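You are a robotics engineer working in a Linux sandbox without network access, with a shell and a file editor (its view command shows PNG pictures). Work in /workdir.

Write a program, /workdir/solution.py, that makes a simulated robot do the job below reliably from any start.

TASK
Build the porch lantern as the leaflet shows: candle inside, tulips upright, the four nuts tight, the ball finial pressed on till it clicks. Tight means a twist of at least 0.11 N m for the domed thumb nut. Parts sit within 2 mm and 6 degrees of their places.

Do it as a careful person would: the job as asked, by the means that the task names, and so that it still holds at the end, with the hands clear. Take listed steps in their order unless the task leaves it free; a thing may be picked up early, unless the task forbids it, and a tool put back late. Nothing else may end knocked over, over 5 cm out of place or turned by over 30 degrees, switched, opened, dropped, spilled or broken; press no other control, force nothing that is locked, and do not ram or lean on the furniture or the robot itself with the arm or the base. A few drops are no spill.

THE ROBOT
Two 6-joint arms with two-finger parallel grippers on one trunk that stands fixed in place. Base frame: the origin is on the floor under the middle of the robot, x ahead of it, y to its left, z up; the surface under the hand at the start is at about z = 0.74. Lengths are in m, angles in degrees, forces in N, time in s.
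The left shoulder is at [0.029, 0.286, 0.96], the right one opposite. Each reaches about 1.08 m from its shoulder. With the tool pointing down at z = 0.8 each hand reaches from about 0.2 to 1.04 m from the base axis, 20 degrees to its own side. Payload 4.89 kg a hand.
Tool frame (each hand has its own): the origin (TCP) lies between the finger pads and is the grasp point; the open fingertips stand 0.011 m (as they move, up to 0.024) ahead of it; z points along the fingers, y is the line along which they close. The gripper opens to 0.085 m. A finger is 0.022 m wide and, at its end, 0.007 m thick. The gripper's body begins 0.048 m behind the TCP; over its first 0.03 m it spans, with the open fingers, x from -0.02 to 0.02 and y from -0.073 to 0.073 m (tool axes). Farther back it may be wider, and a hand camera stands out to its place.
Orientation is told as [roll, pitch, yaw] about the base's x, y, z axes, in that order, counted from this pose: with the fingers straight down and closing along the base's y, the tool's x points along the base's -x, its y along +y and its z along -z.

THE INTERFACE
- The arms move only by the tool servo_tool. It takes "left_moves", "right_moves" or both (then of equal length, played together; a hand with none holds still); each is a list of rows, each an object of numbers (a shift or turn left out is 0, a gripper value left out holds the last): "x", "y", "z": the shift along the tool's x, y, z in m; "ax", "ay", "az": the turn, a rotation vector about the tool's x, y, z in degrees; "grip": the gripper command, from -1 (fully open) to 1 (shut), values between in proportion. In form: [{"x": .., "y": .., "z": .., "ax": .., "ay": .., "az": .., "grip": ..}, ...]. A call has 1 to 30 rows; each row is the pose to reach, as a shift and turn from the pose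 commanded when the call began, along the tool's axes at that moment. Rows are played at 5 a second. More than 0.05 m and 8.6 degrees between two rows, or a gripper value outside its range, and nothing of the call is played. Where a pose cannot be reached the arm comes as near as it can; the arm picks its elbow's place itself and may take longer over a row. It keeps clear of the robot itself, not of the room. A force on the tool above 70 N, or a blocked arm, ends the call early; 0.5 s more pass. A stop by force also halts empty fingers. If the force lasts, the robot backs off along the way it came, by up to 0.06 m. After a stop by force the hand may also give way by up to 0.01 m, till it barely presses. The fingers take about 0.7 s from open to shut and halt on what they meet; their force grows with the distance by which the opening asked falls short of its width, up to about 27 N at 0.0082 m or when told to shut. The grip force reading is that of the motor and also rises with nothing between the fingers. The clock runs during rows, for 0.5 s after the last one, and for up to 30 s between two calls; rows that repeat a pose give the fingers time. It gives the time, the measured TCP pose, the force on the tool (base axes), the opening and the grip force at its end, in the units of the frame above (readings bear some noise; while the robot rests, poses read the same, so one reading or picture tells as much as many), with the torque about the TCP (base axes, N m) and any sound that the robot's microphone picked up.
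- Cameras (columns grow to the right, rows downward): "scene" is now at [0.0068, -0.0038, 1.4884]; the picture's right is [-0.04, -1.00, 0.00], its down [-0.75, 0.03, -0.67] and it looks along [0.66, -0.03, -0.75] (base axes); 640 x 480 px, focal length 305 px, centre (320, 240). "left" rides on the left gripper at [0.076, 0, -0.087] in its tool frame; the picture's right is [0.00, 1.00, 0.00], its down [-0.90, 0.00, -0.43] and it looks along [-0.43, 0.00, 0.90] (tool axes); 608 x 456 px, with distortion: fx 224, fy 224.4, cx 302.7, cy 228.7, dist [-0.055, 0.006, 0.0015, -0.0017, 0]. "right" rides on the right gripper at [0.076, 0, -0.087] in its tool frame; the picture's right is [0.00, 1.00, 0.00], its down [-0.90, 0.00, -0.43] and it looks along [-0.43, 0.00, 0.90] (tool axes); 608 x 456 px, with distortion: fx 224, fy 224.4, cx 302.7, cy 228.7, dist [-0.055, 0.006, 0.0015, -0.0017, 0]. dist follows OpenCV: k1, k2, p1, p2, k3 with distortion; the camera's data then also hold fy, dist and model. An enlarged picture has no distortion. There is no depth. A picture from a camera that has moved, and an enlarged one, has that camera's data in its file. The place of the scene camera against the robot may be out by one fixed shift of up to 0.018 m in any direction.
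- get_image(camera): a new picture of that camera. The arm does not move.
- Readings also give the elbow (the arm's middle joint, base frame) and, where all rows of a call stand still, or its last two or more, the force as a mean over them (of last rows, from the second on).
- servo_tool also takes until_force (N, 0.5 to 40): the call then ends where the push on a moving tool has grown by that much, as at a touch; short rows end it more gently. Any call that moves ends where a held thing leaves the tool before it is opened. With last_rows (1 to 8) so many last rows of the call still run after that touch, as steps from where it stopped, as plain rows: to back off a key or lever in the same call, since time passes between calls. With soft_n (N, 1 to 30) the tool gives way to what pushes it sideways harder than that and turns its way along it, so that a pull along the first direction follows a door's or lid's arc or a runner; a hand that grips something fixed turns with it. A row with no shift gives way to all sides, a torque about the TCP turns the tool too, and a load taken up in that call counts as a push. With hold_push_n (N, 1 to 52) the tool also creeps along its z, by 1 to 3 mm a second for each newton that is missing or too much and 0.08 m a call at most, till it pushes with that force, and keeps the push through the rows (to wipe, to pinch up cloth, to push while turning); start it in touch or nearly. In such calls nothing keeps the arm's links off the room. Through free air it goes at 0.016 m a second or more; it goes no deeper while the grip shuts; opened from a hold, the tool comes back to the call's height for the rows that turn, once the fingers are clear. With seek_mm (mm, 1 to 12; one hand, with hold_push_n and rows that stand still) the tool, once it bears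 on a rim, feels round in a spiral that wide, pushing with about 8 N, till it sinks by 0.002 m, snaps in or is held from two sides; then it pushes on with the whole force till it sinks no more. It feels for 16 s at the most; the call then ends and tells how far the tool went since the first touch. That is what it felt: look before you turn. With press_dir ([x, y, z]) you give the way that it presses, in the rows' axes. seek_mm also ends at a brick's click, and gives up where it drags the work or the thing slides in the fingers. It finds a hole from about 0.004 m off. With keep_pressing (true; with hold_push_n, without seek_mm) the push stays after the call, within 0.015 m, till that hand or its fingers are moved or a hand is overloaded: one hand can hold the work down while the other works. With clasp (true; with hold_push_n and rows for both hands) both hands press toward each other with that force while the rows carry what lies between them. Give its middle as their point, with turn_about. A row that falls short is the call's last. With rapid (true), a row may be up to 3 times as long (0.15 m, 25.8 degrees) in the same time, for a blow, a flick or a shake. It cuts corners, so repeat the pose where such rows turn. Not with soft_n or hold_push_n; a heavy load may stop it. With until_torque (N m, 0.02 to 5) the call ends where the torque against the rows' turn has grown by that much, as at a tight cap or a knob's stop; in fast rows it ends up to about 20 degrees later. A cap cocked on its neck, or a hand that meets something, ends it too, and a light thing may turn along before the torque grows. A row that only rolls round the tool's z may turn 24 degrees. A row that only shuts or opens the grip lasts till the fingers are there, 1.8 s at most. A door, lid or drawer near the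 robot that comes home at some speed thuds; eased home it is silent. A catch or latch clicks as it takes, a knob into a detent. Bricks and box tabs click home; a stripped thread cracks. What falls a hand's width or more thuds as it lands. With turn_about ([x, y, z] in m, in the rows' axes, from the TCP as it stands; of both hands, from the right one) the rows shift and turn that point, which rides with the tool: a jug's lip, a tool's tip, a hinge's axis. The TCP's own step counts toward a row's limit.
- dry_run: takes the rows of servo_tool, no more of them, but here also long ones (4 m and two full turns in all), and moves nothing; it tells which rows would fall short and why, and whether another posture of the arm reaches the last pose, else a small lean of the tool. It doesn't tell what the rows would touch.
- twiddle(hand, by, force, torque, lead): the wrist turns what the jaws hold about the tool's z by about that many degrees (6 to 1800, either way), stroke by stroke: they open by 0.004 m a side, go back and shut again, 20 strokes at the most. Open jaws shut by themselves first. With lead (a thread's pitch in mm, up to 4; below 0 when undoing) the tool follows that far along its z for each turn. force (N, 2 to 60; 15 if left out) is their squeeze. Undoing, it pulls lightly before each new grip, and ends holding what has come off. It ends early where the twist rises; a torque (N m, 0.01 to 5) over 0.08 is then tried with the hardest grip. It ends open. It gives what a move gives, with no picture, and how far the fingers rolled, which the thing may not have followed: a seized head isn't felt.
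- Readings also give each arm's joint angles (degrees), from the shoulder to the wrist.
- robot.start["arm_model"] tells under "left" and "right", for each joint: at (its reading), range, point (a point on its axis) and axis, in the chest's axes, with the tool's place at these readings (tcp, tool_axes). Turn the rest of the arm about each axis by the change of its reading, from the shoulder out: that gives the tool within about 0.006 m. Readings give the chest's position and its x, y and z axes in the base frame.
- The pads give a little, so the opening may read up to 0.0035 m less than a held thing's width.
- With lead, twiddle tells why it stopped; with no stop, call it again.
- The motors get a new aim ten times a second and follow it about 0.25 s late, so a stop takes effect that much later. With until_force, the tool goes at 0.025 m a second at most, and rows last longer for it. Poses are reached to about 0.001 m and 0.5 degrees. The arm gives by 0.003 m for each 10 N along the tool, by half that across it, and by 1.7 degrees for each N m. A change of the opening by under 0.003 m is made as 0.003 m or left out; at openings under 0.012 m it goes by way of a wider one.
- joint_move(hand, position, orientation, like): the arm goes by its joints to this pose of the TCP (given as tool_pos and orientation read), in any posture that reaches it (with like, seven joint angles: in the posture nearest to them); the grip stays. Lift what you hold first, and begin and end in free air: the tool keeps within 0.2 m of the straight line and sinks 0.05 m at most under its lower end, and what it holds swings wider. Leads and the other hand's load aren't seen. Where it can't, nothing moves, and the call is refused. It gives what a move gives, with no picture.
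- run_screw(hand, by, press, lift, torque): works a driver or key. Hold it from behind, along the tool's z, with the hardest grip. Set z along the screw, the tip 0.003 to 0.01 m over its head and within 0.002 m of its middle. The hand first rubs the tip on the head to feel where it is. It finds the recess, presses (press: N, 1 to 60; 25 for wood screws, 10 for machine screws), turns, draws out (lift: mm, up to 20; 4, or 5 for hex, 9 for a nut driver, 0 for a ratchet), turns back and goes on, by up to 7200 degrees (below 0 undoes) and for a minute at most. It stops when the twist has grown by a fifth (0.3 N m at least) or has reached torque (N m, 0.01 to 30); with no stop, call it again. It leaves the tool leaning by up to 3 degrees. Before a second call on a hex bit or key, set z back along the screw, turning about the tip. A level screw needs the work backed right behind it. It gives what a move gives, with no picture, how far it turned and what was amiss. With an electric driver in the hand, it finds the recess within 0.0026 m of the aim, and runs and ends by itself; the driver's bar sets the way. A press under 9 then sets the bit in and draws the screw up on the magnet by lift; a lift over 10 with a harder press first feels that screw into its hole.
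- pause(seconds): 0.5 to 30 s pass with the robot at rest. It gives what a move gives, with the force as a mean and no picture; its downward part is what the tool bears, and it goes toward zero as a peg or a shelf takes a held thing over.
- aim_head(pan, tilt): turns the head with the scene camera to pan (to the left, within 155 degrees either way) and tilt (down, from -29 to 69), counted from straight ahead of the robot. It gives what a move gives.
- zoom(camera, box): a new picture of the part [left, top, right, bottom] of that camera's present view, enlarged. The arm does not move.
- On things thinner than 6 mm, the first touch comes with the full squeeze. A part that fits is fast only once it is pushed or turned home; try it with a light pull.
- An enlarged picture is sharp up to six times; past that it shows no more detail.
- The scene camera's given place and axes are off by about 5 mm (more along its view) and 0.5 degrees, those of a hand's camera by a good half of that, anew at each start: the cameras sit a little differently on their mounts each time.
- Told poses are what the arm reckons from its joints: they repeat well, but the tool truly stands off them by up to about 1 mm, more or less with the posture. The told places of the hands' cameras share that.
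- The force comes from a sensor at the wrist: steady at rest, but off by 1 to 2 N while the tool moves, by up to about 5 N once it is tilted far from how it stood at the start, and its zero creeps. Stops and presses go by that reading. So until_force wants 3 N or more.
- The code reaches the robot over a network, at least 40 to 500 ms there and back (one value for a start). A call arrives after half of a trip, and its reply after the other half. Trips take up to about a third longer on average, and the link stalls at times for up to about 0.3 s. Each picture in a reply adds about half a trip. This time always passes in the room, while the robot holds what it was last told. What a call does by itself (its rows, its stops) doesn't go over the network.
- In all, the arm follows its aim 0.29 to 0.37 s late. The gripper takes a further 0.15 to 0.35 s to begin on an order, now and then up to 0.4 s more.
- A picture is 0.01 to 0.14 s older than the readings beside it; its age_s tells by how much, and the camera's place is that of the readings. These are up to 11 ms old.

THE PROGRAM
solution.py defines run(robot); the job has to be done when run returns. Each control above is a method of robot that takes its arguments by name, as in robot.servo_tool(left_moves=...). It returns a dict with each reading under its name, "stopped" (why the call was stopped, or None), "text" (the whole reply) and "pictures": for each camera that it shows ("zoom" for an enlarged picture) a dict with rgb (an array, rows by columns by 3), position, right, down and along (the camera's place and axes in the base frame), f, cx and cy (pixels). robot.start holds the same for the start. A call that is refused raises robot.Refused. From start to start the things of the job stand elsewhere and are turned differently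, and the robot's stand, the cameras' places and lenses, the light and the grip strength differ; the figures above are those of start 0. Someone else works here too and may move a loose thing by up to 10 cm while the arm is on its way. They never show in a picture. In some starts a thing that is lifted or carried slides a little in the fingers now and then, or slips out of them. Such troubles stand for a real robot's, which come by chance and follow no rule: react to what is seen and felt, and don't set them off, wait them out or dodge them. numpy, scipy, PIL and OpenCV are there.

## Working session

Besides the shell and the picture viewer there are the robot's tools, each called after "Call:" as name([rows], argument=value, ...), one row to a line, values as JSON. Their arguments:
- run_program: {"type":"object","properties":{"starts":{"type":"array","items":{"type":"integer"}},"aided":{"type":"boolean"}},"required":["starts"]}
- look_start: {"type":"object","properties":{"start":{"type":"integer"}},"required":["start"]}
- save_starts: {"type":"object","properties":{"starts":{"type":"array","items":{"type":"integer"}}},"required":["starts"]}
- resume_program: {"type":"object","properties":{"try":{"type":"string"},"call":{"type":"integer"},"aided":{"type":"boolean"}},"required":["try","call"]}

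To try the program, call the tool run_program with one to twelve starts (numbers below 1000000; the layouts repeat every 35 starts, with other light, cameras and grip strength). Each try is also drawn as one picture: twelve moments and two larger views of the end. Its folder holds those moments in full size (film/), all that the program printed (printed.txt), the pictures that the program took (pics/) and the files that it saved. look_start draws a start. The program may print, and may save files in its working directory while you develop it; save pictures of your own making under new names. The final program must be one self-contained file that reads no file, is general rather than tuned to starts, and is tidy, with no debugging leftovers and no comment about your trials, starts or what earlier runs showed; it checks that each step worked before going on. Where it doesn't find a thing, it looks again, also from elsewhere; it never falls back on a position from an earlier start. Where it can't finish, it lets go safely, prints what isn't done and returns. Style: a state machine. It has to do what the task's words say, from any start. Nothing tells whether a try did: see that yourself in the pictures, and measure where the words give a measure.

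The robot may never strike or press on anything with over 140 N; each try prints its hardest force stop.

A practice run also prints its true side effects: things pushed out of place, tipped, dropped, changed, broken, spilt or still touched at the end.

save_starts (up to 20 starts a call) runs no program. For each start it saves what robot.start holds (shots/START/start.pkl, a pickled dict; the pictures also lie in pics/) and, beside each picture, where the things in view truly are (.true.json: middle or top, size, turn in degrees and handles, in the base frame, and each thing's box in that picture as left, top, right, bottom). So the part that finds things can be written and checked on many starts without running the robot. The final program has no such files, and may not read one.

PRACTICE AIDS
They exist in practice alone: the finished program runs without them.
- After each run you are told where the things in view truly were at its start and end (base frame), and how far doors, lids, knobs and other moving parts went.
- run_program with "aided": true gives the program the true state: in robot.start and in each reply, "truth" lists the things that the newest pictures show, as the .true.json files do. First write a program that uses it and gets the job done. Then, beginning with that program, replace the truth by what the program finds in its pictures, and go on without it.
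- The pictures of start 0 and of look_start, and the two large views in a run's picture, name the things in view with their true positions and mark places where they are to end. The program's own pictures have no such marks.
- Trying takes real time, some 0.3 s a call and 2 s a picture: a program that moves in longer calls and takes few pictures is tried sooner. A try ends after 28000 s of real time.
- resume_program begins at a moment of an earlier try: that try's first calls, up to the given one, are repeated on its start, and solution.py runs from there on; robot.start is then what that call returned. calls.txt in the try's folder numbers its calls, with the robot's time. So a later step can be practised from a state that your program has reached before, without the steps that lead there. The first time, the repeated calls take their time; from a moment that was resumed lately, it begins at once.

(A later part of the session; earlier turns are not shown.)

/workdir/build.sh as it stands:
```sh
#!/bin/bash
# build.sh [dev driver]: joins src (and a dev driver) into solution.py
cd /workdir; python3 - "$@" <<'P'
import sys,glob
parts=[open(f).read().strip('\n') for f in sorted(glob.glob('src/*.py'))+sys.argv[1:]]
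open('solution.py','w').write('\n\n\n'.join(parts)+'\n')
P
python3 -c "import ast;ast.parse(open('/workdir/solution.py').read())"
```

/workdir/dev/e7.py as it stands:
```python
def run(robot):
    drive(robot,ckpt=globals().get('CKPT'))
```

```bash
cd /workdir && cat src/d_arm.py src/f_station.py
```

```text
# ---------------------------------------------------------------- the arms

class Trouble(Exception):
    """A step did not work out; the state machine recovers and tries again."""


DOWN = np.diag([-1.0, 1.0, -1.0])
WIDE = 85.0


def upright(yaw):
    """Tool axes with the fingers straight down."""
    return turn(Z, yaw) @ DOWN


def fingertip(opening):
    """How far the fingertips stand ahead of the TCP."""
    return float(np.sqrt(57.5 ** 2 - (opening / 2 - 5.5) ** 2)) - 33.0


def prism(half_width, outline):
    return Solid([(x, y, z) for x in (-half_width, half_width) for y, z in outline])


HAND = [Solid(np.r_[rectangle(20, 18, -48), rectangle(21, 38, -70), circle(42, -88, count=8), circle(41, -160, count=8)]),
        box((-58, -30), (-19, 19), (-126, -81)), box((30, 75), (-8, 8), (-129, -100)),
        box((60, 102), (-16, 16), (-124, -79))]
PLINTH = [box((-300, 160), (-600, 600), (0, 788))]
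WRIST = [Solid(np.r_[circle(42, -160, count=8), circle(42, -300, count=8)])]


@lru_cache(maxsize=None)
def fingers(opening):
    """The bodies of both fingers in the tool's frame, at an opening in whole mm."""
    y, tip = opening / 2, fingertip(opening)
    ky, kz = np.interp(opening, (0, 45, 85), (57, 63, 63)), np.interp(opening, (0, 45, 85), (-67, -79, -90))
    pieces = [(11, [(y, tip), (y + 7.5, tip), (y + 7.5, tip - 38), (y, tip - 38)]),
              (8, [(y + 7, tip - 5), (y + 14.5, tip - 8), (y + 14.5, tip - 38), (y + 7, tip - 38)]),
              (14, [(y + 1, tip - 40), (y + 14, tip - 37), (y + 32, tip - 45), (y + 33, tip - 56), (y + 1, tip - 50)]),
              (20, [(y + 1, tip - 44), (y + 14, tip - 42), (20, -85), (6, -80)]),
              (14, [(y + 19, tip - 51), (y + 33, tip - 49), (ky + 7, kz + 3), (ky, kz - 8), (ky - 8, kz - 3)])]
    return [prism(half, [(side * a, b) for a, b in points]) for half, points in pieces for side in (-1, 1)]


@lru_cache(maxsize=None)
def tube(radius, start, end):
    return [Solid(np.r_[circle(radius, start, count=8), circle(radius, end, count=8)])]


class Chain:
    """An arm's joints, and the way to reach a pose in the posture that it starts in."""

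    def __init__(self, start, side):
        model, used = start["arm_model"][side], [0, 1, 3, 4, 5, 6]
        chest = pose(1000 * np.array(start["chest position"]), np.array(start["chest axes"]).T)
        self.at, self.ranges = np.array(model["at"])[used], np.array(model["range"])[used]
        self.points = apply(chest, 1000 * np.array(model["point"])[used])
        self.axes = unit(np.array(model["axis"])[used] @ chest[:3, :3].T)
        self.tool = chest @ pose(1000 * np.array(model["tcp"]), np.array(model["tool_axes"]).T)
        self.length = (self.tool[:3, 3] - self.points[4]) @ self.tool[:3, 2]
        self.roll_sense = np.sign(self.axes[5] @ self.tool[:3, 2])

    def solve(self, T):
        """Joint angles and the arm's bodies, from the wrist back to the foot, for a tool pose; None out of reach."""
        (foot, shoulder, elbow, wrist, _, _), (up, n, _, _, bend, _) = self.points, self.axes
        home = self.tool[:3, 3] - self.length * self.tool[:3, 2]
        goal = T[:3, 3] - self.length * T[:3, 2]
        aside, radius = (home - foot) @ n, norm(cross(goal - foot, up))
        if radius < abs(aside) + 50:
            return None
        slant = np.degrees(np.arccos(aside / radius)) * np.sign(signed_angle(n, home - foot, up))
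        pan = wrap(signed_angle(n, goal - foot, up) - slant)
        panned = turn(up, pan)
        goal, R = foot + panned.T @ (goal - foot), panned.T @ T[:3, :3]
        new_bend = unit(cross(n, R[:, 2])) * np.sign(cross(n, self.tool[:3, 2]) @ bend)
        knuckle = goal - ((home - wrist) @ bend) * new_bend
        upper, fore, span = (v - (v @ n) * n for v in (elbow - shoulder, wrist - elbow, knuckle - shoulder))
        cosine = (span @ span - upper @ upper - fore @ fore) / (2 * norm(upper) * norm(fore))
        if abs(cosine) > 0.97:
            return None
        was = signed_angle(upper, fore, n)
        flex = np.degrees(np.arccos(cosine)) * np.sign(was) - was
        lift = signed_angle(upper + turn(n, flex) @ fore, span, n)
        pitch = signed_angle(bend, new_bend, n)
        carried = turn(n, pitch) @ self.tool[:3, :3]
        sway = signed_angle(carried[:, 2], R[:, 2], new_bend)
        roll = signed_angle(turn(new_bend, sway) @ carried[:, 0], R[:, 0], R[:, 2]) * self.roll_sense
        senses = [1, 1, np.sign(self.axes[2] @ n), np.sign(self.axes[3] @ n), 1, 1]
        angles = self.at + np.array([pan, lift, flex, pitch - lift - flex, sway, roll]) * senses
        angles[5] = wrap(angles[5])
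        elbow = shoulder + turn(n, lift) @ upper + ((wrist - shoulder) @ n) * n
        wrist = knuckle + ((wrist - knuckle) @ n) * n
        inner = shoulder + turn(n, lift) @ upper
        links = []
        for a, b, radius, beyond in ((knuckle, goal, 44, 62), (wrist, knuckle, 44, 62), (wrist, elbow, 48, 45),
                                     (elbow, inner, 64, 52), (shoulder, inner, 65, 0), (shoulder, foot, 77, 77)):
            place = pose(foot + panned @ (a - foot), panned @ swing(Z, b - a))
            links.append((tube(radius, -beyond, round(norm(b - a))), place))
        return angles, links + [(tube(85, -400, 80), pose(foot))]

    def allows(self, angles, margin=8.0):
        return bool(np.all((angles > self.ranges[:, 0] + margin) & (angles < self.ranges[:, 1] - margin))
                    and 22 < angles[4] < 158)


class Arm:
    def __init__(self, robot, readings, side):
        self.robot, self.readings, self.side = robot, readings, side
        self.sign = 1 if side == "left" else -1
        self.chain = Chain(robot.start, side)
        self.lens = {k: v for k, v in robot.start["pictures"][side].items() if k != "rgb"}
        self.lens["size"] = robot.start["pictures"][side]["rgb"].shape[1::-1]
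        self.mount = inverse(self.T) @ told_pose(self.lens)
        self.correction, self.calibrated = np.eye(4), False
        self.home = None        # where it waits while the other arm works
        self.held = None        # a Thing, with its pose in the tool's frame
        self.barred = []        # poses that it has lately failed to get to
        self.heard = ""

    def read(self, name):
        return np.asarray(self.readings[f"{self.side}_{name}"], float)

    @property
    def T(self):
        axes = Rotation.from_euler("xyz", self.read("orientation"), degrees=True).as_matrix() @ DOWN
        return pose(1000 * self.read("tool_pos"), axes)

    @property
    def opening(self):
        return 1000 * float(self.read("opening"))

    @property
    def force(self):
        return self.read("ft_force")

    @property
    def clicked(self):
        return "snap" in self.heard or "click" in self.heard

    def call(self, name, **arguments):
        try:
            reply = getattr(self.robot, name)(**arguments)
        except self.robot.Refused as refusal:
            raise Trouble(f"{name} was refused: {refusal}")
        self.readings.update(reply)
        self.heard += str(reply.get("heard", ""))
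        return reply

    def play(self, poses, opening=None, **options):
        """Runs through tool poses, one per row. Returns why it stopped early, or None."""
        poses = list(poses)
        while poses:
            back, rows = inverse(self.T), []
            while poses and len(rows) < 30:
                step = back @ poses[0]
                twist = rotvec(step[:3, :3])
                if rows and norm(twist) > 150:
                    break
                poses.pop(0)
                rows.append(dict(zip(("x", "y", "z", "ax", "ay", "az"), map(float, np.r_[step[:3, 3] / 1000, twist]))))
                if opening is not None:
                    rows[-1]["grip"] = float(np.clip(1 - 2 * opening / WIDE, -1, 1))
            reply = self.call("servo_tool", **{f"{self.side}_moves": rows}, **options)
            if reply["stopped"]:
                return reply["stopped"]
            if poses and not np.less(gap(self.T, poses[0]), (49.5, 8.5)).all():
                note("CUT", desc(self.T), desc(poses[0]), reply["text"][-200:])
                break
        return None

    def line(self, goal, step=30.0, start=None):
        start = self.T if start is None else start
        distance, angle = gap(start, goal)
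        count = max(1, int(np.ceil(max(distance / step, angle / 7.0))))
        return [blend(start, goal, (k + 1) / count) for k in range(count)]

    def follow(self, poses):
        stop = self.play(poses)
        if stop:
            raise Trouble(f"the {self.side} arm {stop}")

    def go(self, goal, step=30.0):
        """A straight move."""
        self.follow(self.line(goal, step) + [goal])

    def settle(self, goal, tolerance):
        """Comes down on a pose again and again, until the readings agree with it sideways."""
        for _ in range(5):
            self.follow(self.line(shifted(goal, 3 * Z), 12.0) + [goal] * 2)
            if norm((self.T - goal)[:2, 3]) < tolerance:
                return

    def set_opening(self, opening):
        if abs(self.opening - opening) > 1.5 or self.held:
            self.play([self.T] * 3, opening)

    def shut_on(self, width):
        """Shuts the fingers: slowly up to a part's width, then with full force."""
        for opening in (width + 3, 0):
            self.play([self.T] * 3, opening)

    def parts(self, T):
        """All of the arm's bodies at a tool pose."""
        solved = self.chain.solve(T)
        return self.hand(T, self.opening) + (solved[1] if solved else [])

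    def links(self, T):
        """The bodies from wrist to elbow at a tool pose; None if the arm can't take it."""
        solved = self.chain.solve(T)
        if solved is None or not self.chain.allows(solved[0]):
            return None
        angles, links = solved
        if angles[2] > 120 and Bodies(links[:2] + [(HAND + WRIST, T)]).clearance(Bodies(links[4:]), 14, 14) < 14:
            return None
        if any(distance < 70 and angle < 20 for distance, angle in (gap(T, P) for P in self.barred)):
            return None
        return links[:4]

    def hand(self, T, opening):
        return [(fingers(round(opening)) + HAND + WRIST, T)]

    def fits(self, poses, obstacles, margin, droop=0.0):
        """Whether the arm keeps a margin to the obstacles at all the tool poses, even if its load slides down."""
        for T in poses:
            links = self.links(T)
            load = [(self.held.shape.solids, shifted(T @ self.held.T, -drop * Z)) for drop in {0, droop}] if self.held else []
            if links is None or Bodies(self.hand(T, self.opening) + load + links).clearance(obstacles, margin, margin) < margin:
                return False
        return True

    def crossing(self, start, goal):
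        """Poses along a straight line, with the last joint turning the way that its range allows."""
        ends = [self.chain.solve(T) for T in (start, goal)]
        if any(end is None for end in ends):
            return None
        first, last = (end[0][5] for end in ends)
        lean, spin = angle_between(start[:3, 2], goal[:3, 2]), abs(last - first) + abs(ends[1][0][0] - ends[0][0][0])
        count = int(np.ceil(max(gap(start, goal)[0] / 42, np.hypot(lean, spin) / 7.2, 1)))
        tip, poses = rotvec(swing(start[:3, 2], goal[:3, 2])), []
        for share in np.arange(1, count + 1) / count:
            T = pose(start[:3, 3] + share * (goal[:3, 3] - start[:3, 3]), turn(tip, share) @ start[:3, :3])
            solved = self.chain.solve(T)
            if solved is None:
                return None
            lack = (first + share * (last - first) - solved[0][5]) * self.chain.roll_sense
            poses.append(T @ pose(axes=turn(Z, lack)))
        return poses[:-1] + [goal]

    def route(self, goal, obstacles):
        """The lowest way up, across and down to a pose that keeps clear of the obstacles."""
        start = self.T
        for droop, extra in itertools.product((14, 0) if self.held else (0,), (0, 15, 30, 50, 80, 110, 150, 200, 260)):
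            height = max(start[2, 3], goal[2, 3]) + extra
            up, over = shifted(start, (height - start[2, 3]) * Z), shifted(goal, (height - goal[2, 3]) * Z)
            across = self.crossing(up, over)
            if across is None:
                continue
            halves = [blend(a, b, 0.5) for a, b in zip([up] + across, across)]
            distance, angle = gap(up, over)
            if self.fits([over, up] + across + halves, obstacles, min(14.0, 1.0 + 0.5 * distance + angle), droop):
                rise = self.line(up, 35, start) + [up] if height > start[2, 3] + 1 else []
                fall = [over] + self.line(goal, 25, over) if height > goal[2, 3] + 1 else []
                if self.fits(fall, obstacles, 0.5):
                    return rise + across + fall + [goal] * 3
        return None

    def travel(self, goal, obstacles):
        """Goes to a pose if there is a clear way to it, and tells whether it got there."""
        route = self.route(goal, obstacles)
        if route is None:
            return False
        self.follow(route)
        distance, angle = gap(self.T, goal)
        if (distance > 2 or angle > 1.5) and distance < 30 and angle < 15:
            self.go(goal)
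        if gap(self.T, goal)[0] > 4:
            note("FELL SHORT", desc(self.T), desc(goal))
            self.barred.append(goal)
            return False
        return True

    def leaning(self, point, axes, angle):
        """The axes tipped so that the wrist comes nearer to the shoulder, for a longer reach."""
        return turn(unit(cross(Z, self.chain.points[0] - point)), angle) @ axes

    def vantage(self, point, distance, axes):
        """The tool pose with the given axes that has a point in the middle of the picture."""
        return pose(point - axes @ apply(self.mount, distance * Z), axes)

    def look(self, points):
        """An enlarged picture that takes in the given points."""
        picture = zoom_on(self, self.side, self.lens, self.T @ self.mount, points)
        blockers = [(fingers(round(self.opening)) + HAND[:1], self.T, 1.5)]
        tool = pose(self.T[:3, 3], told_pose(picture)[:3, :3] @ self.mount[:3, :3].T)
        view = View(picture, tool @ self.mount, self.correction, blockers)
        view.tool = tool
        return view


def zoom_on(arm, camera, lens, T, points):
    q = apply(inverse(T), np.reshape(points, (-1, 3)))
    xy = np.clip(q[:, :2] / np.maximum(q[:, 2:], 10), -1.6, 1.6)
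    k1, k2 = lens.get("dist", (0, 0))[:2]
    r2 = np.sum(xy ** 2, axis=1, keepdims=True)
    pixels = lens["f"] * xy * (1 + k1 * r2 + k2 * r2 ** 2) + (lens["cx"], lens["cy"])
    size = np.array(lens["size"], float)
    low, high = np.clip(pixels.min(axis=0), 0, size), np.clip(pixels.max(axis=0), 0, size)
    half = size * np.clip(np.max((high - low) / size), 1 / 6, 1) / 2
    middle = np.clip((low + high) / 2, half, size - half)
    edges = [int(round(v)) for v in (*(middle - half), *(middle + half))]
    return arm.call("zoom", camera=camera, box=edges)["pictures"]["zoom"]

# ---------------------------------------------------------------- looking round

def around(thing, margin):
    """Points that frame a part with a margin."""
    corners = apply(thing.T, thing.shape.corners)
    return corners + margin * unit(corners - thing.middle)


class Station:
    """Both arms at the bench: they keep out of each other's way and keep track of what is there."""

    def __init__(self, robot):
        self.readings = dict(robot.start)
        self.arms = [Arm(robot, self.readings, side) for side in ("left", "right")]
        self.bench = Bench()
        self.first_picture = robot.start["pictures"]["scene"]

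    def other(self, arm):
        return self.arms[1 - self.arms.index(arm)]

    def obstacles(self, arm, without=None):
        return Bodies(self.bench.things(without) + self.bench.room() + self.other(arm).parts(self.other(arm).T))

    def travel(self, arm, goal):
        if not arm.travel(goal, self.obstacles(arm)):
            arm.barred.append(goal)
            raise Trouble(f"no clear way for the {arm.side} arm")

    def try_travel(self, arm, goal):
        """Goes to a pose if there is room at it and a clear way to it."""
        obstacles = self.obstacles(arm)
        return arm.fits([goal], obstacles, 14.0) and arm.travel(goal, obstacles)

    def unbar(self):
        for arm in self.arms:
            arm.barred.clear()

    def park(self, arm):
        """Puts a hand high at its own end of the mat."""
        if arm.home is None:
            room, (_, middle, top) = Bodies(self.bench.room()), self.bench.mat[:3, 3]
            places = itertools.product((450, 400, 350, 300), (480, 560, 640), (330, 380))
            poses = (pose((x, middle + arm.sign * aside, top + height), upright(0)) for aside, x, height in places)
            arm.home = next((T for T in poses if arm.fits([T], room, 40.0)), arm.T)
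        if gap(arm.T, arm.home)[0] > 10:
            self.travel(arm, arm.home)

    def employ(self, arm):
        self.park(self.other(arm))
        return arm

    def nearer_first(self, point):
        return sorted(self.arms, key=lambda arm: -arm.sign * point[1])

    def find_mat(self):
        """Roughly finds the mat and the leaflet with the head's camera."""
        picture, bench, head = self.first_picture, self.bench, self.arms[0]
        for pan, tilt in ((0, 50), (-15, 45), (15, 45), (0, 35), (0, 62), (0, 48)):
            view = View(picture)
            rough = scan([view], MAT, [level(0, 0, 0, yaw) for yaw in range(-15, 16, 3)],
                         grid((250, 900), (-300, 300), 12) + (TABLE_GUESS + MAT_THICKNESS) * Z, 12, 3)
            best = best_of(fit([view], MAT, T, (30, 30, 0.1, 0.01, 0.01, 5), 20) for T in rough)
            if best.merit > 0.25:
                bench.mat = best.T
                bench.find_leaflet([view])
                return
            head.call("aim_head", pan=pan, tilt=tilt)
            picture = head.call("get_image", camera="scene")["pictures"]["scene"]
        raise Trouble("the mat is not in sight")

    def overhead(self, arm, spot, half=(205, 150), height=290.0, yaws=(0, 40, -40, 90, -90)):
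        """A picture of a patch of the bench from above; None if the hand can't get there."""
        for lean, yaw in itertools.product((0, 15, 30), yaws):
            axes = arm.leaning(spot, upright(yaw_of(self.bench.mat) + yaw), lean)
            if self.try_travel(arm, pose(spot - axes @ (0.15 * height, 0, height), axes)):
                return arm.look(spot + rectangle(*half, 0) @ self.bench.mat[:3, :3].T)
        return None

    def find_base(self, arm):
        bench = self.bench
        for offset in ((0, 0), (-40, 90), (-40, -90), (-40, 220), (-40, -220)):
            view = self.overhead(arm, apply(bench.mat, (*offset, 0)), (230, 200), 330.0)
            if view:
                places = bench.around(apply(bench.mat, (*offset, 0)), 200, 6)
                found = bench.search_base([view], places, 6)
                if found is not None:
                    bench.base = found
                    return view
        raise Trouble("the base is not in sight")

    def calibrate_camera(self, arm):
        """Measures how the camera sits on the hand, by looking at the base from all round."""
        bench = self.bench
        views = [self.find_base(self.employ(arm))]
        plate = apply(bench.base, (0, 0, 50))
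        for yaw, tilt in ((0, 0), (-70, 25), (-140, 0), (-70, -20), (0, 25), (70, -20), (140, 0), (70, 25)):
            for share, lean, distance in itertools.product((1, 0), (0, 15, 30), (205, 250)):
                axes = arm.leaning(plate, upright(arm.sign * yaw) @ turn(Y, tilt * share), lean)
                if self.try_travel(arm, pose(plate - distance * axes[:, 2], axes)):
                    views.append(arm.look(apply(bench.base, BASE.corners * (1.25, 1.25, 1.05))))
                    break
        correction, base = calibrate(views, BASE, bench.base, arm.correction)
        if correction is None:
            raise Trouble(f"the {arm.side} camera could not be calibrated")
        arm.correction, arm.calibrated = correction, True
        note("calibrated", arm.side, desc(correction), desc(base))
        bench.base = level(*base[:3, 3], yaw_of(base))
        bench.mat[2, 3] = bench.base[2, 3]

    def survey(self):
        """Finds the whole kit."""
        bench, views = self.bench, []
        for arm in self.arms:
            if not arm.calibrated:
                self.calibrate_camera(arm)
            for x, y in ((35, 95), (-25, 280)):
                views.append(self.overhead(self.employ(arm), apply(bench.mat, (x, arm.sign * y, 0)), (235, 150)))
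        views = [view for view in views if view]
        bench.refine_mat(views)
        for shape in KIT:
            places = bench.everywhere(step_for(shape), -15 if shape in (FRAME, PANEL, POST) else 80)
            bench.search(views, shape, places, step_for(shape), bench.missing(shape))
        bench.surveyed = True
        return views

    def peer(self, arm, thing, unlike):
        """A close picture of a part, as free of cover as can be and from another side than the yaw `unlike`."""
        points, screens, options = apply(thing.T, thing.shape.filling), self.bench.screens(thing), []
        for yaw, lean in itertools.product(range(-150, 151, 30), (0, 20)):
            axes = arm.leaning(thing.middle, upright(yaw_of(self.bench.mat) + yaw), lean)
            distance = (self.bench.skyline() + 45 - thing.middle[2]) / -axes[2, 2]
            goal = pose(thing.middle - axes @ (-5, 0, distance), axes)
            eye = apply(goal @ arm.mount, np.zeros(3))
            worth = -6 * hidden_from(eye, points, screens).mean() + min(abs(wrap(yaw - unlike)), 80) / 80
            options.append((worth - lean / 30 - abs(wrap(yaw - unlike)) / 400 - abs(yaw) / 400, goal))
        for _, goal in sorted(options, key=lambda option: -option[0]):
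            if self.try_travel(arm, goal):
                return arm.look(around(thing, 25))
        raise Trouble(f"no view of the {thing.shape.name}")

    def overviews(self, spot, half, yaws):
        """Pictures of a patch of the bench with the hand turned different ways, by whichever arm gets there."""
        for arm in self.nearer_first(spot):
            spread = [np.array(self.bench.mat[:3, :3] @ turn(Z, yaw) @ X) * 40 for yaw in yaws]
            views = [self.overhead(self.employ(arm), spot + aside, (half, half), yaws=(yaw, yaw + 40, yaw - 40))
                     for yaw, aside in zip(yaws, spread)]
            if any(views):
                return [view for view in views if view]
        return []

    def measure(self, views, thing):
        """Finds a loose part's exact pose; the last view counts most, as the part may have moved since the others."""
        screens = self.bench.screens(thing)
        best = self.bench.refine(views[-1:], thing.shape, thing.T, screens)
        if len(views) > 1 and best.merit > PLAUSIBLE:
            both = self.bench.refine(views, thing.shape, thing.T, screens)
            best = both if both.merit > best.merit - 0.15 else best
        note("measure", thing.shape.name, desc(best.T), best.score, best.colour, best.count)
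        keep(views[-1:], [(thing.shape, best.T)], screens)
        if best.merit < PLAUSIBLE:
            self.bench.lose(thing)
            raise Trouble(f"the {thing.shape.name} is not where it was")
        thing.T = best.T

    def measure_held(self, arm, view=None):
        """Finds how the part sits between the fingers; it may have slid down in them."""
        shape, screens = arm.held.shape, self.bench.screens()
        view = view or arm.look(around(Thing(shape, arm.T @ arm.held.T), 14))
        expected, pivot, axes = view.tool @ arm.held.T, inverse(arm.held.T)[:3, 3], view.tool[:3, :3]
        firm = fit([view], shape, expected, (0.5, 0.6, 0.4, 0.4, 0.8, 0.6), 2.0, screens, pivot, axes)
        slid = best_of(fit([view], shape, shifted(expected, -drop * Z), (1.2, 0.6, 3, 0.6, 4, 0.6), 3.0, screens, pivot, axes)
                       for drop in range(-2, 24, 4))
        best = slid if slid.merit > firm.merit + (0.06 if slid.T[2, 3] < firm.T[2, 3] else 0.2) else firm
        note("held", "SLID" if best is slid else "", desc(inverse(view.tool) @ best.T @ inverse(arm.held.T)), best.score, best.colour, best.count, firm.merit, slid.merit)
        keep([view], [(shape, best.T)], screens)
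        if best.merit < 0.3:
            raise Trouble(f"the {shape.name} is not in the hand as it was")
        arm.held.T = inverse(view.tool) @ best.T

    def measure_both(self, arm, mouth):
        """Finds the held part and the lantern from the same standpoint; `mouth` is where they are to meet."""
        bench, held = self.bench, Thing(arm.held.shape, arm.T @ arm.held.T)
        views = [arm.look(np.r_[around(held, 12), apply(bench.base, mouth) + circle(20, 0)]),
                 arm.look(around(Thing(bench.lantern(), bench.base), 10))]
        self.measure_held(arm, views[0])
        best = bench.fit_lantern(views, 4.0, [(held.shape.solids, arm.T @ arm.held.T, 1.0)])
        if best.score < 0.45:
            raise Trouble("the lantern is not where it was")
        bench.place_base(best.T, mouth)

    def find_lantern(self, arm, slot):
        """Brings the lantern's place up to date, after a part was put in a slot."""
        bench = self.bench
        view = arm.look(around(Thing(bench.lantern(), bench.base), 25))
        best = bench.fit_lantern([view], 5.0, [(slot.shape.solids, bench.base @ slot.T, 2.0)])
        if best.score < 0.45:
            best = Fit(bench.search_base([view], bench.around(bench.base[:3, 3], 60, 4), 4))
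        if best.T is None:
            raise Trouble("the lantern is not where it was")
        bench.place_base(best.T, slot.T[:3, 3])
        return view

    def measure_fitted(self, arm, slot):
        """Fits a part that was let go at its place."""
        bench, shape, view = self.bench, slot.shape, self.find_lantern(arm, slot)
        others, seat = [(solids, T, 0.0) for solids, T in bench.lantern_parts()], bench.base @ slot.T
        seated = fit([view], shape, seat, (1, 1, 1, 1, 1, 2), 3.0, others)
        raised = best_of(fit([view], shape, shifted(seat, lift * Z), (2, 2, 3, 3, 3, 3), 3.0, others) for lift in (4, 8, 12, 16))
        best = raised if raised.merit > seated.merit + 0.1 else seated
        note("fitted", shape.name, desc(inverse(seat) @ best.T), best.score, best.colour, best.count, seated.merit, raised.merit)
        keep([view], [(shape, best.T)], others)
        return best
```

```bash
cd /workdir && cat dev/devlib.py && ./build.sh dev/devlib.py dev/e7.py && wc -l solution.py
```

```text
import pickle,time as _time,copyreg,io,base64,zlib,traceback
_SH={s.name:s for s in (BASE,HOLDER,CANDLE,POST,PANEL,FRAME,NUT,ROOF,FINIAL,MAT,LEAFLET)}
class _P(pickle.Pickler):
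    def persistent_id(self,o):
        if isinstance(o,Shape) and _SH.get(o.name) is o: return ('shape',o.name)
        if isinstance(o,list) and o and isinstance(o[0],Solid):
            for k,v in STANDS.items():
                if v is o: return ('stand',k.name)
        if o is _ROBOT[0] and o is not None: return ('robot',)
        if isinstance(o,type) and globals().get(o.__name__) is o: return ('cls',o.__name__)
        if isinstance(o,View): return ('view',{k:(v if k!='cache' else {}) for k,v in o.__dict__.items()})
        if isinstance(o,np.ndarray) and o.dtype==np.uint8 and o.ndim==3: return ('img',cv2.imencode('.jpg',o,[1,98,cv2.IMWRITE_JPEG_SAMPLING_FACTOR,cv2.IMWRITE_JPEG_SAMPLING_FACTOR_444])[1].tobytes() if _KEEP[0] else o.shape)
class _U(pickle.Unpickler):
    def persistent_load(self,p):
        if p[0]=='shape': return _SH[p[1]]
        if p[0]=='stand': return STANDS[_SH[p[1]]]
        if p[0]=='robot': return _ROBOT[0]
        if p[0]=='cls': return globals()[p[1]]
        if p[0]=='img': return cv2.imdecode(np.frombuffer(p[1],np.uint8),1) if isinstance(p[1],bytes) else np.zeros(p[1],np.uint8)
        if p[0]=='view':
            v=View.__new__(View); v.__dict__.update(p[1]); return v
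_ROBOT=[None]; _KEEP=[True]
def dump(o,name,images=True):
    _KEEP[0]=images
    with open(name,'wb') as f: _P(f).dump(o)
def load(name): return _U(open(name,'rb') if isinstance(name,str) else io.BytesIO(name)).load()
def desc(T): return np.r_[T[:3,3],Rotation.from_matrix(T[:3,:3]).as_euler('xyz',degrees=True)].round(2)
np.set_printoptions(precision=2,suppress=True,linewidth=200)
_LOG=[]
def note(*a,lead='  .'):
    text=' '.join([lead]+[str(round(float(x),2) if isinstance(x,float) else (tuple(round(float(v),2) for v in x) if isinstance(x,tuple) else x)) for x in a])
    if _ROBOT[0] is None: print(text); return
    with open('log.txt','a') as f: f.write(text+'\n')
def log(text):
    note(text,lead='#')
    if _ROBOT[0] is not None and not text.startswith(('found','fitted')): print(text[:150])
_N=[0]; _KEPT=[]
def keep(views,items,others=()):
    if _ROBOT[0] is None: return
    for v in views:
        im=v.rgb[:,:,::-1].copy()
        for sh,T in items:
            for p in outline(v,sh,T,others)[1]: cv2.circle(im,(int(round(p[0]*16)),int(round(p[1]*16))),12,(255,0,255),-1,cv2.LINE_AA,4)
        cv2.imwrite(f'k{_N[0]:03d}_{items[0][0].name}.jpg',im); dump((v,items,others),f'k{_N[0]:03d}.pkl'); _N[0]+=1
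class Counting:
    def __init__(s,r): s.r=r; s.start=r.start; s.Refused=r.Refused; s.n=0; s.last={}
    def __getattr__(s,name):
        f=getattr(s.r,name)
        def g(**k):
            s.n+=1; out=f(**k); s.last=out
            extra={k:v for k,v in out.items() if not k.startswith(('left','right','chest','head','text','truth','pictures','time','stopped','fingers rolled','strokes')) and 'times' not in k}
            if extra: note('EXTRA',name,extra)
            return out
        return g
def drive(robot,until=None,ckpt=None,patch=None):
    robot=Counting(robot); _ROBOT[0]=robot
    if ckpt:
        job,name,robot.n,_N[0]=load(zlib.decompress(base64.b64decode(ckpt))); state=getattr(job,name)
        if patch: patch(job)
    else: job=Job(robot); state=job.survey
    while state:
        note(f'[{robot.n} t={job.station.readings["time"]:.0f} k{_N[0]}] {state.__name__}',job.slot.shape.name if job.slot else '',job.plan.arm.side if job.plan else '',lead='')
        if state.__name__ in('choose','align','insert','tighten','run_down','press','set_down','recover'): 
            job.station.readings.pop('pictures',None); job.station.readings.pop('truth',None)
            dump((job,state.__name__,robot.n,_N[0]),f'ck{robot.n:04d}_{state.__name__}.pkl',False)
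        if until and until(job,state): break
        try: state=job.advance(state) if hasattr(job,'advance') else state()
        except Trouble as e: log(f'TROUBLE {e}'); break
    return job
def revive(robot):
    robot=Counting(robot); _ROBOT[0]=robot
    job,name,robot.n,_N[0]=load(zlib.decompress(base64.b64decode(CKPT))); return job
def nut_truth(job):
    a=job.arm; rb=a.robot
    if 'truth' not in rb.last: return ''
    if not getattr(job,'away',0):
        job.away=1; rb.aim_head(pan=130,tilt=0); rb.get_image(camera='scene')
    o=job.station.other(a)
    if job.away!=o.side: job.away=o.side; rb.zoom(camera=o.side,box=[0,380,100,455])
    r=rb.zoom(camera=a.side,box=[240,220,370,320]); p=(job.bench.base@job.slot.T)[:2,3]/1000
    fr=[t['yaw'] for t in r['truth'] if 'base' in t['name']]
    return [f"REL {wrap(t['yaw']-fr[0]-180):.0f} base {fr[0]}" for t in r['truth'] if 'nut' in t['name'] and norm(t['centre'][:2]-p)<.02 and fr]
2290 solution.py
```

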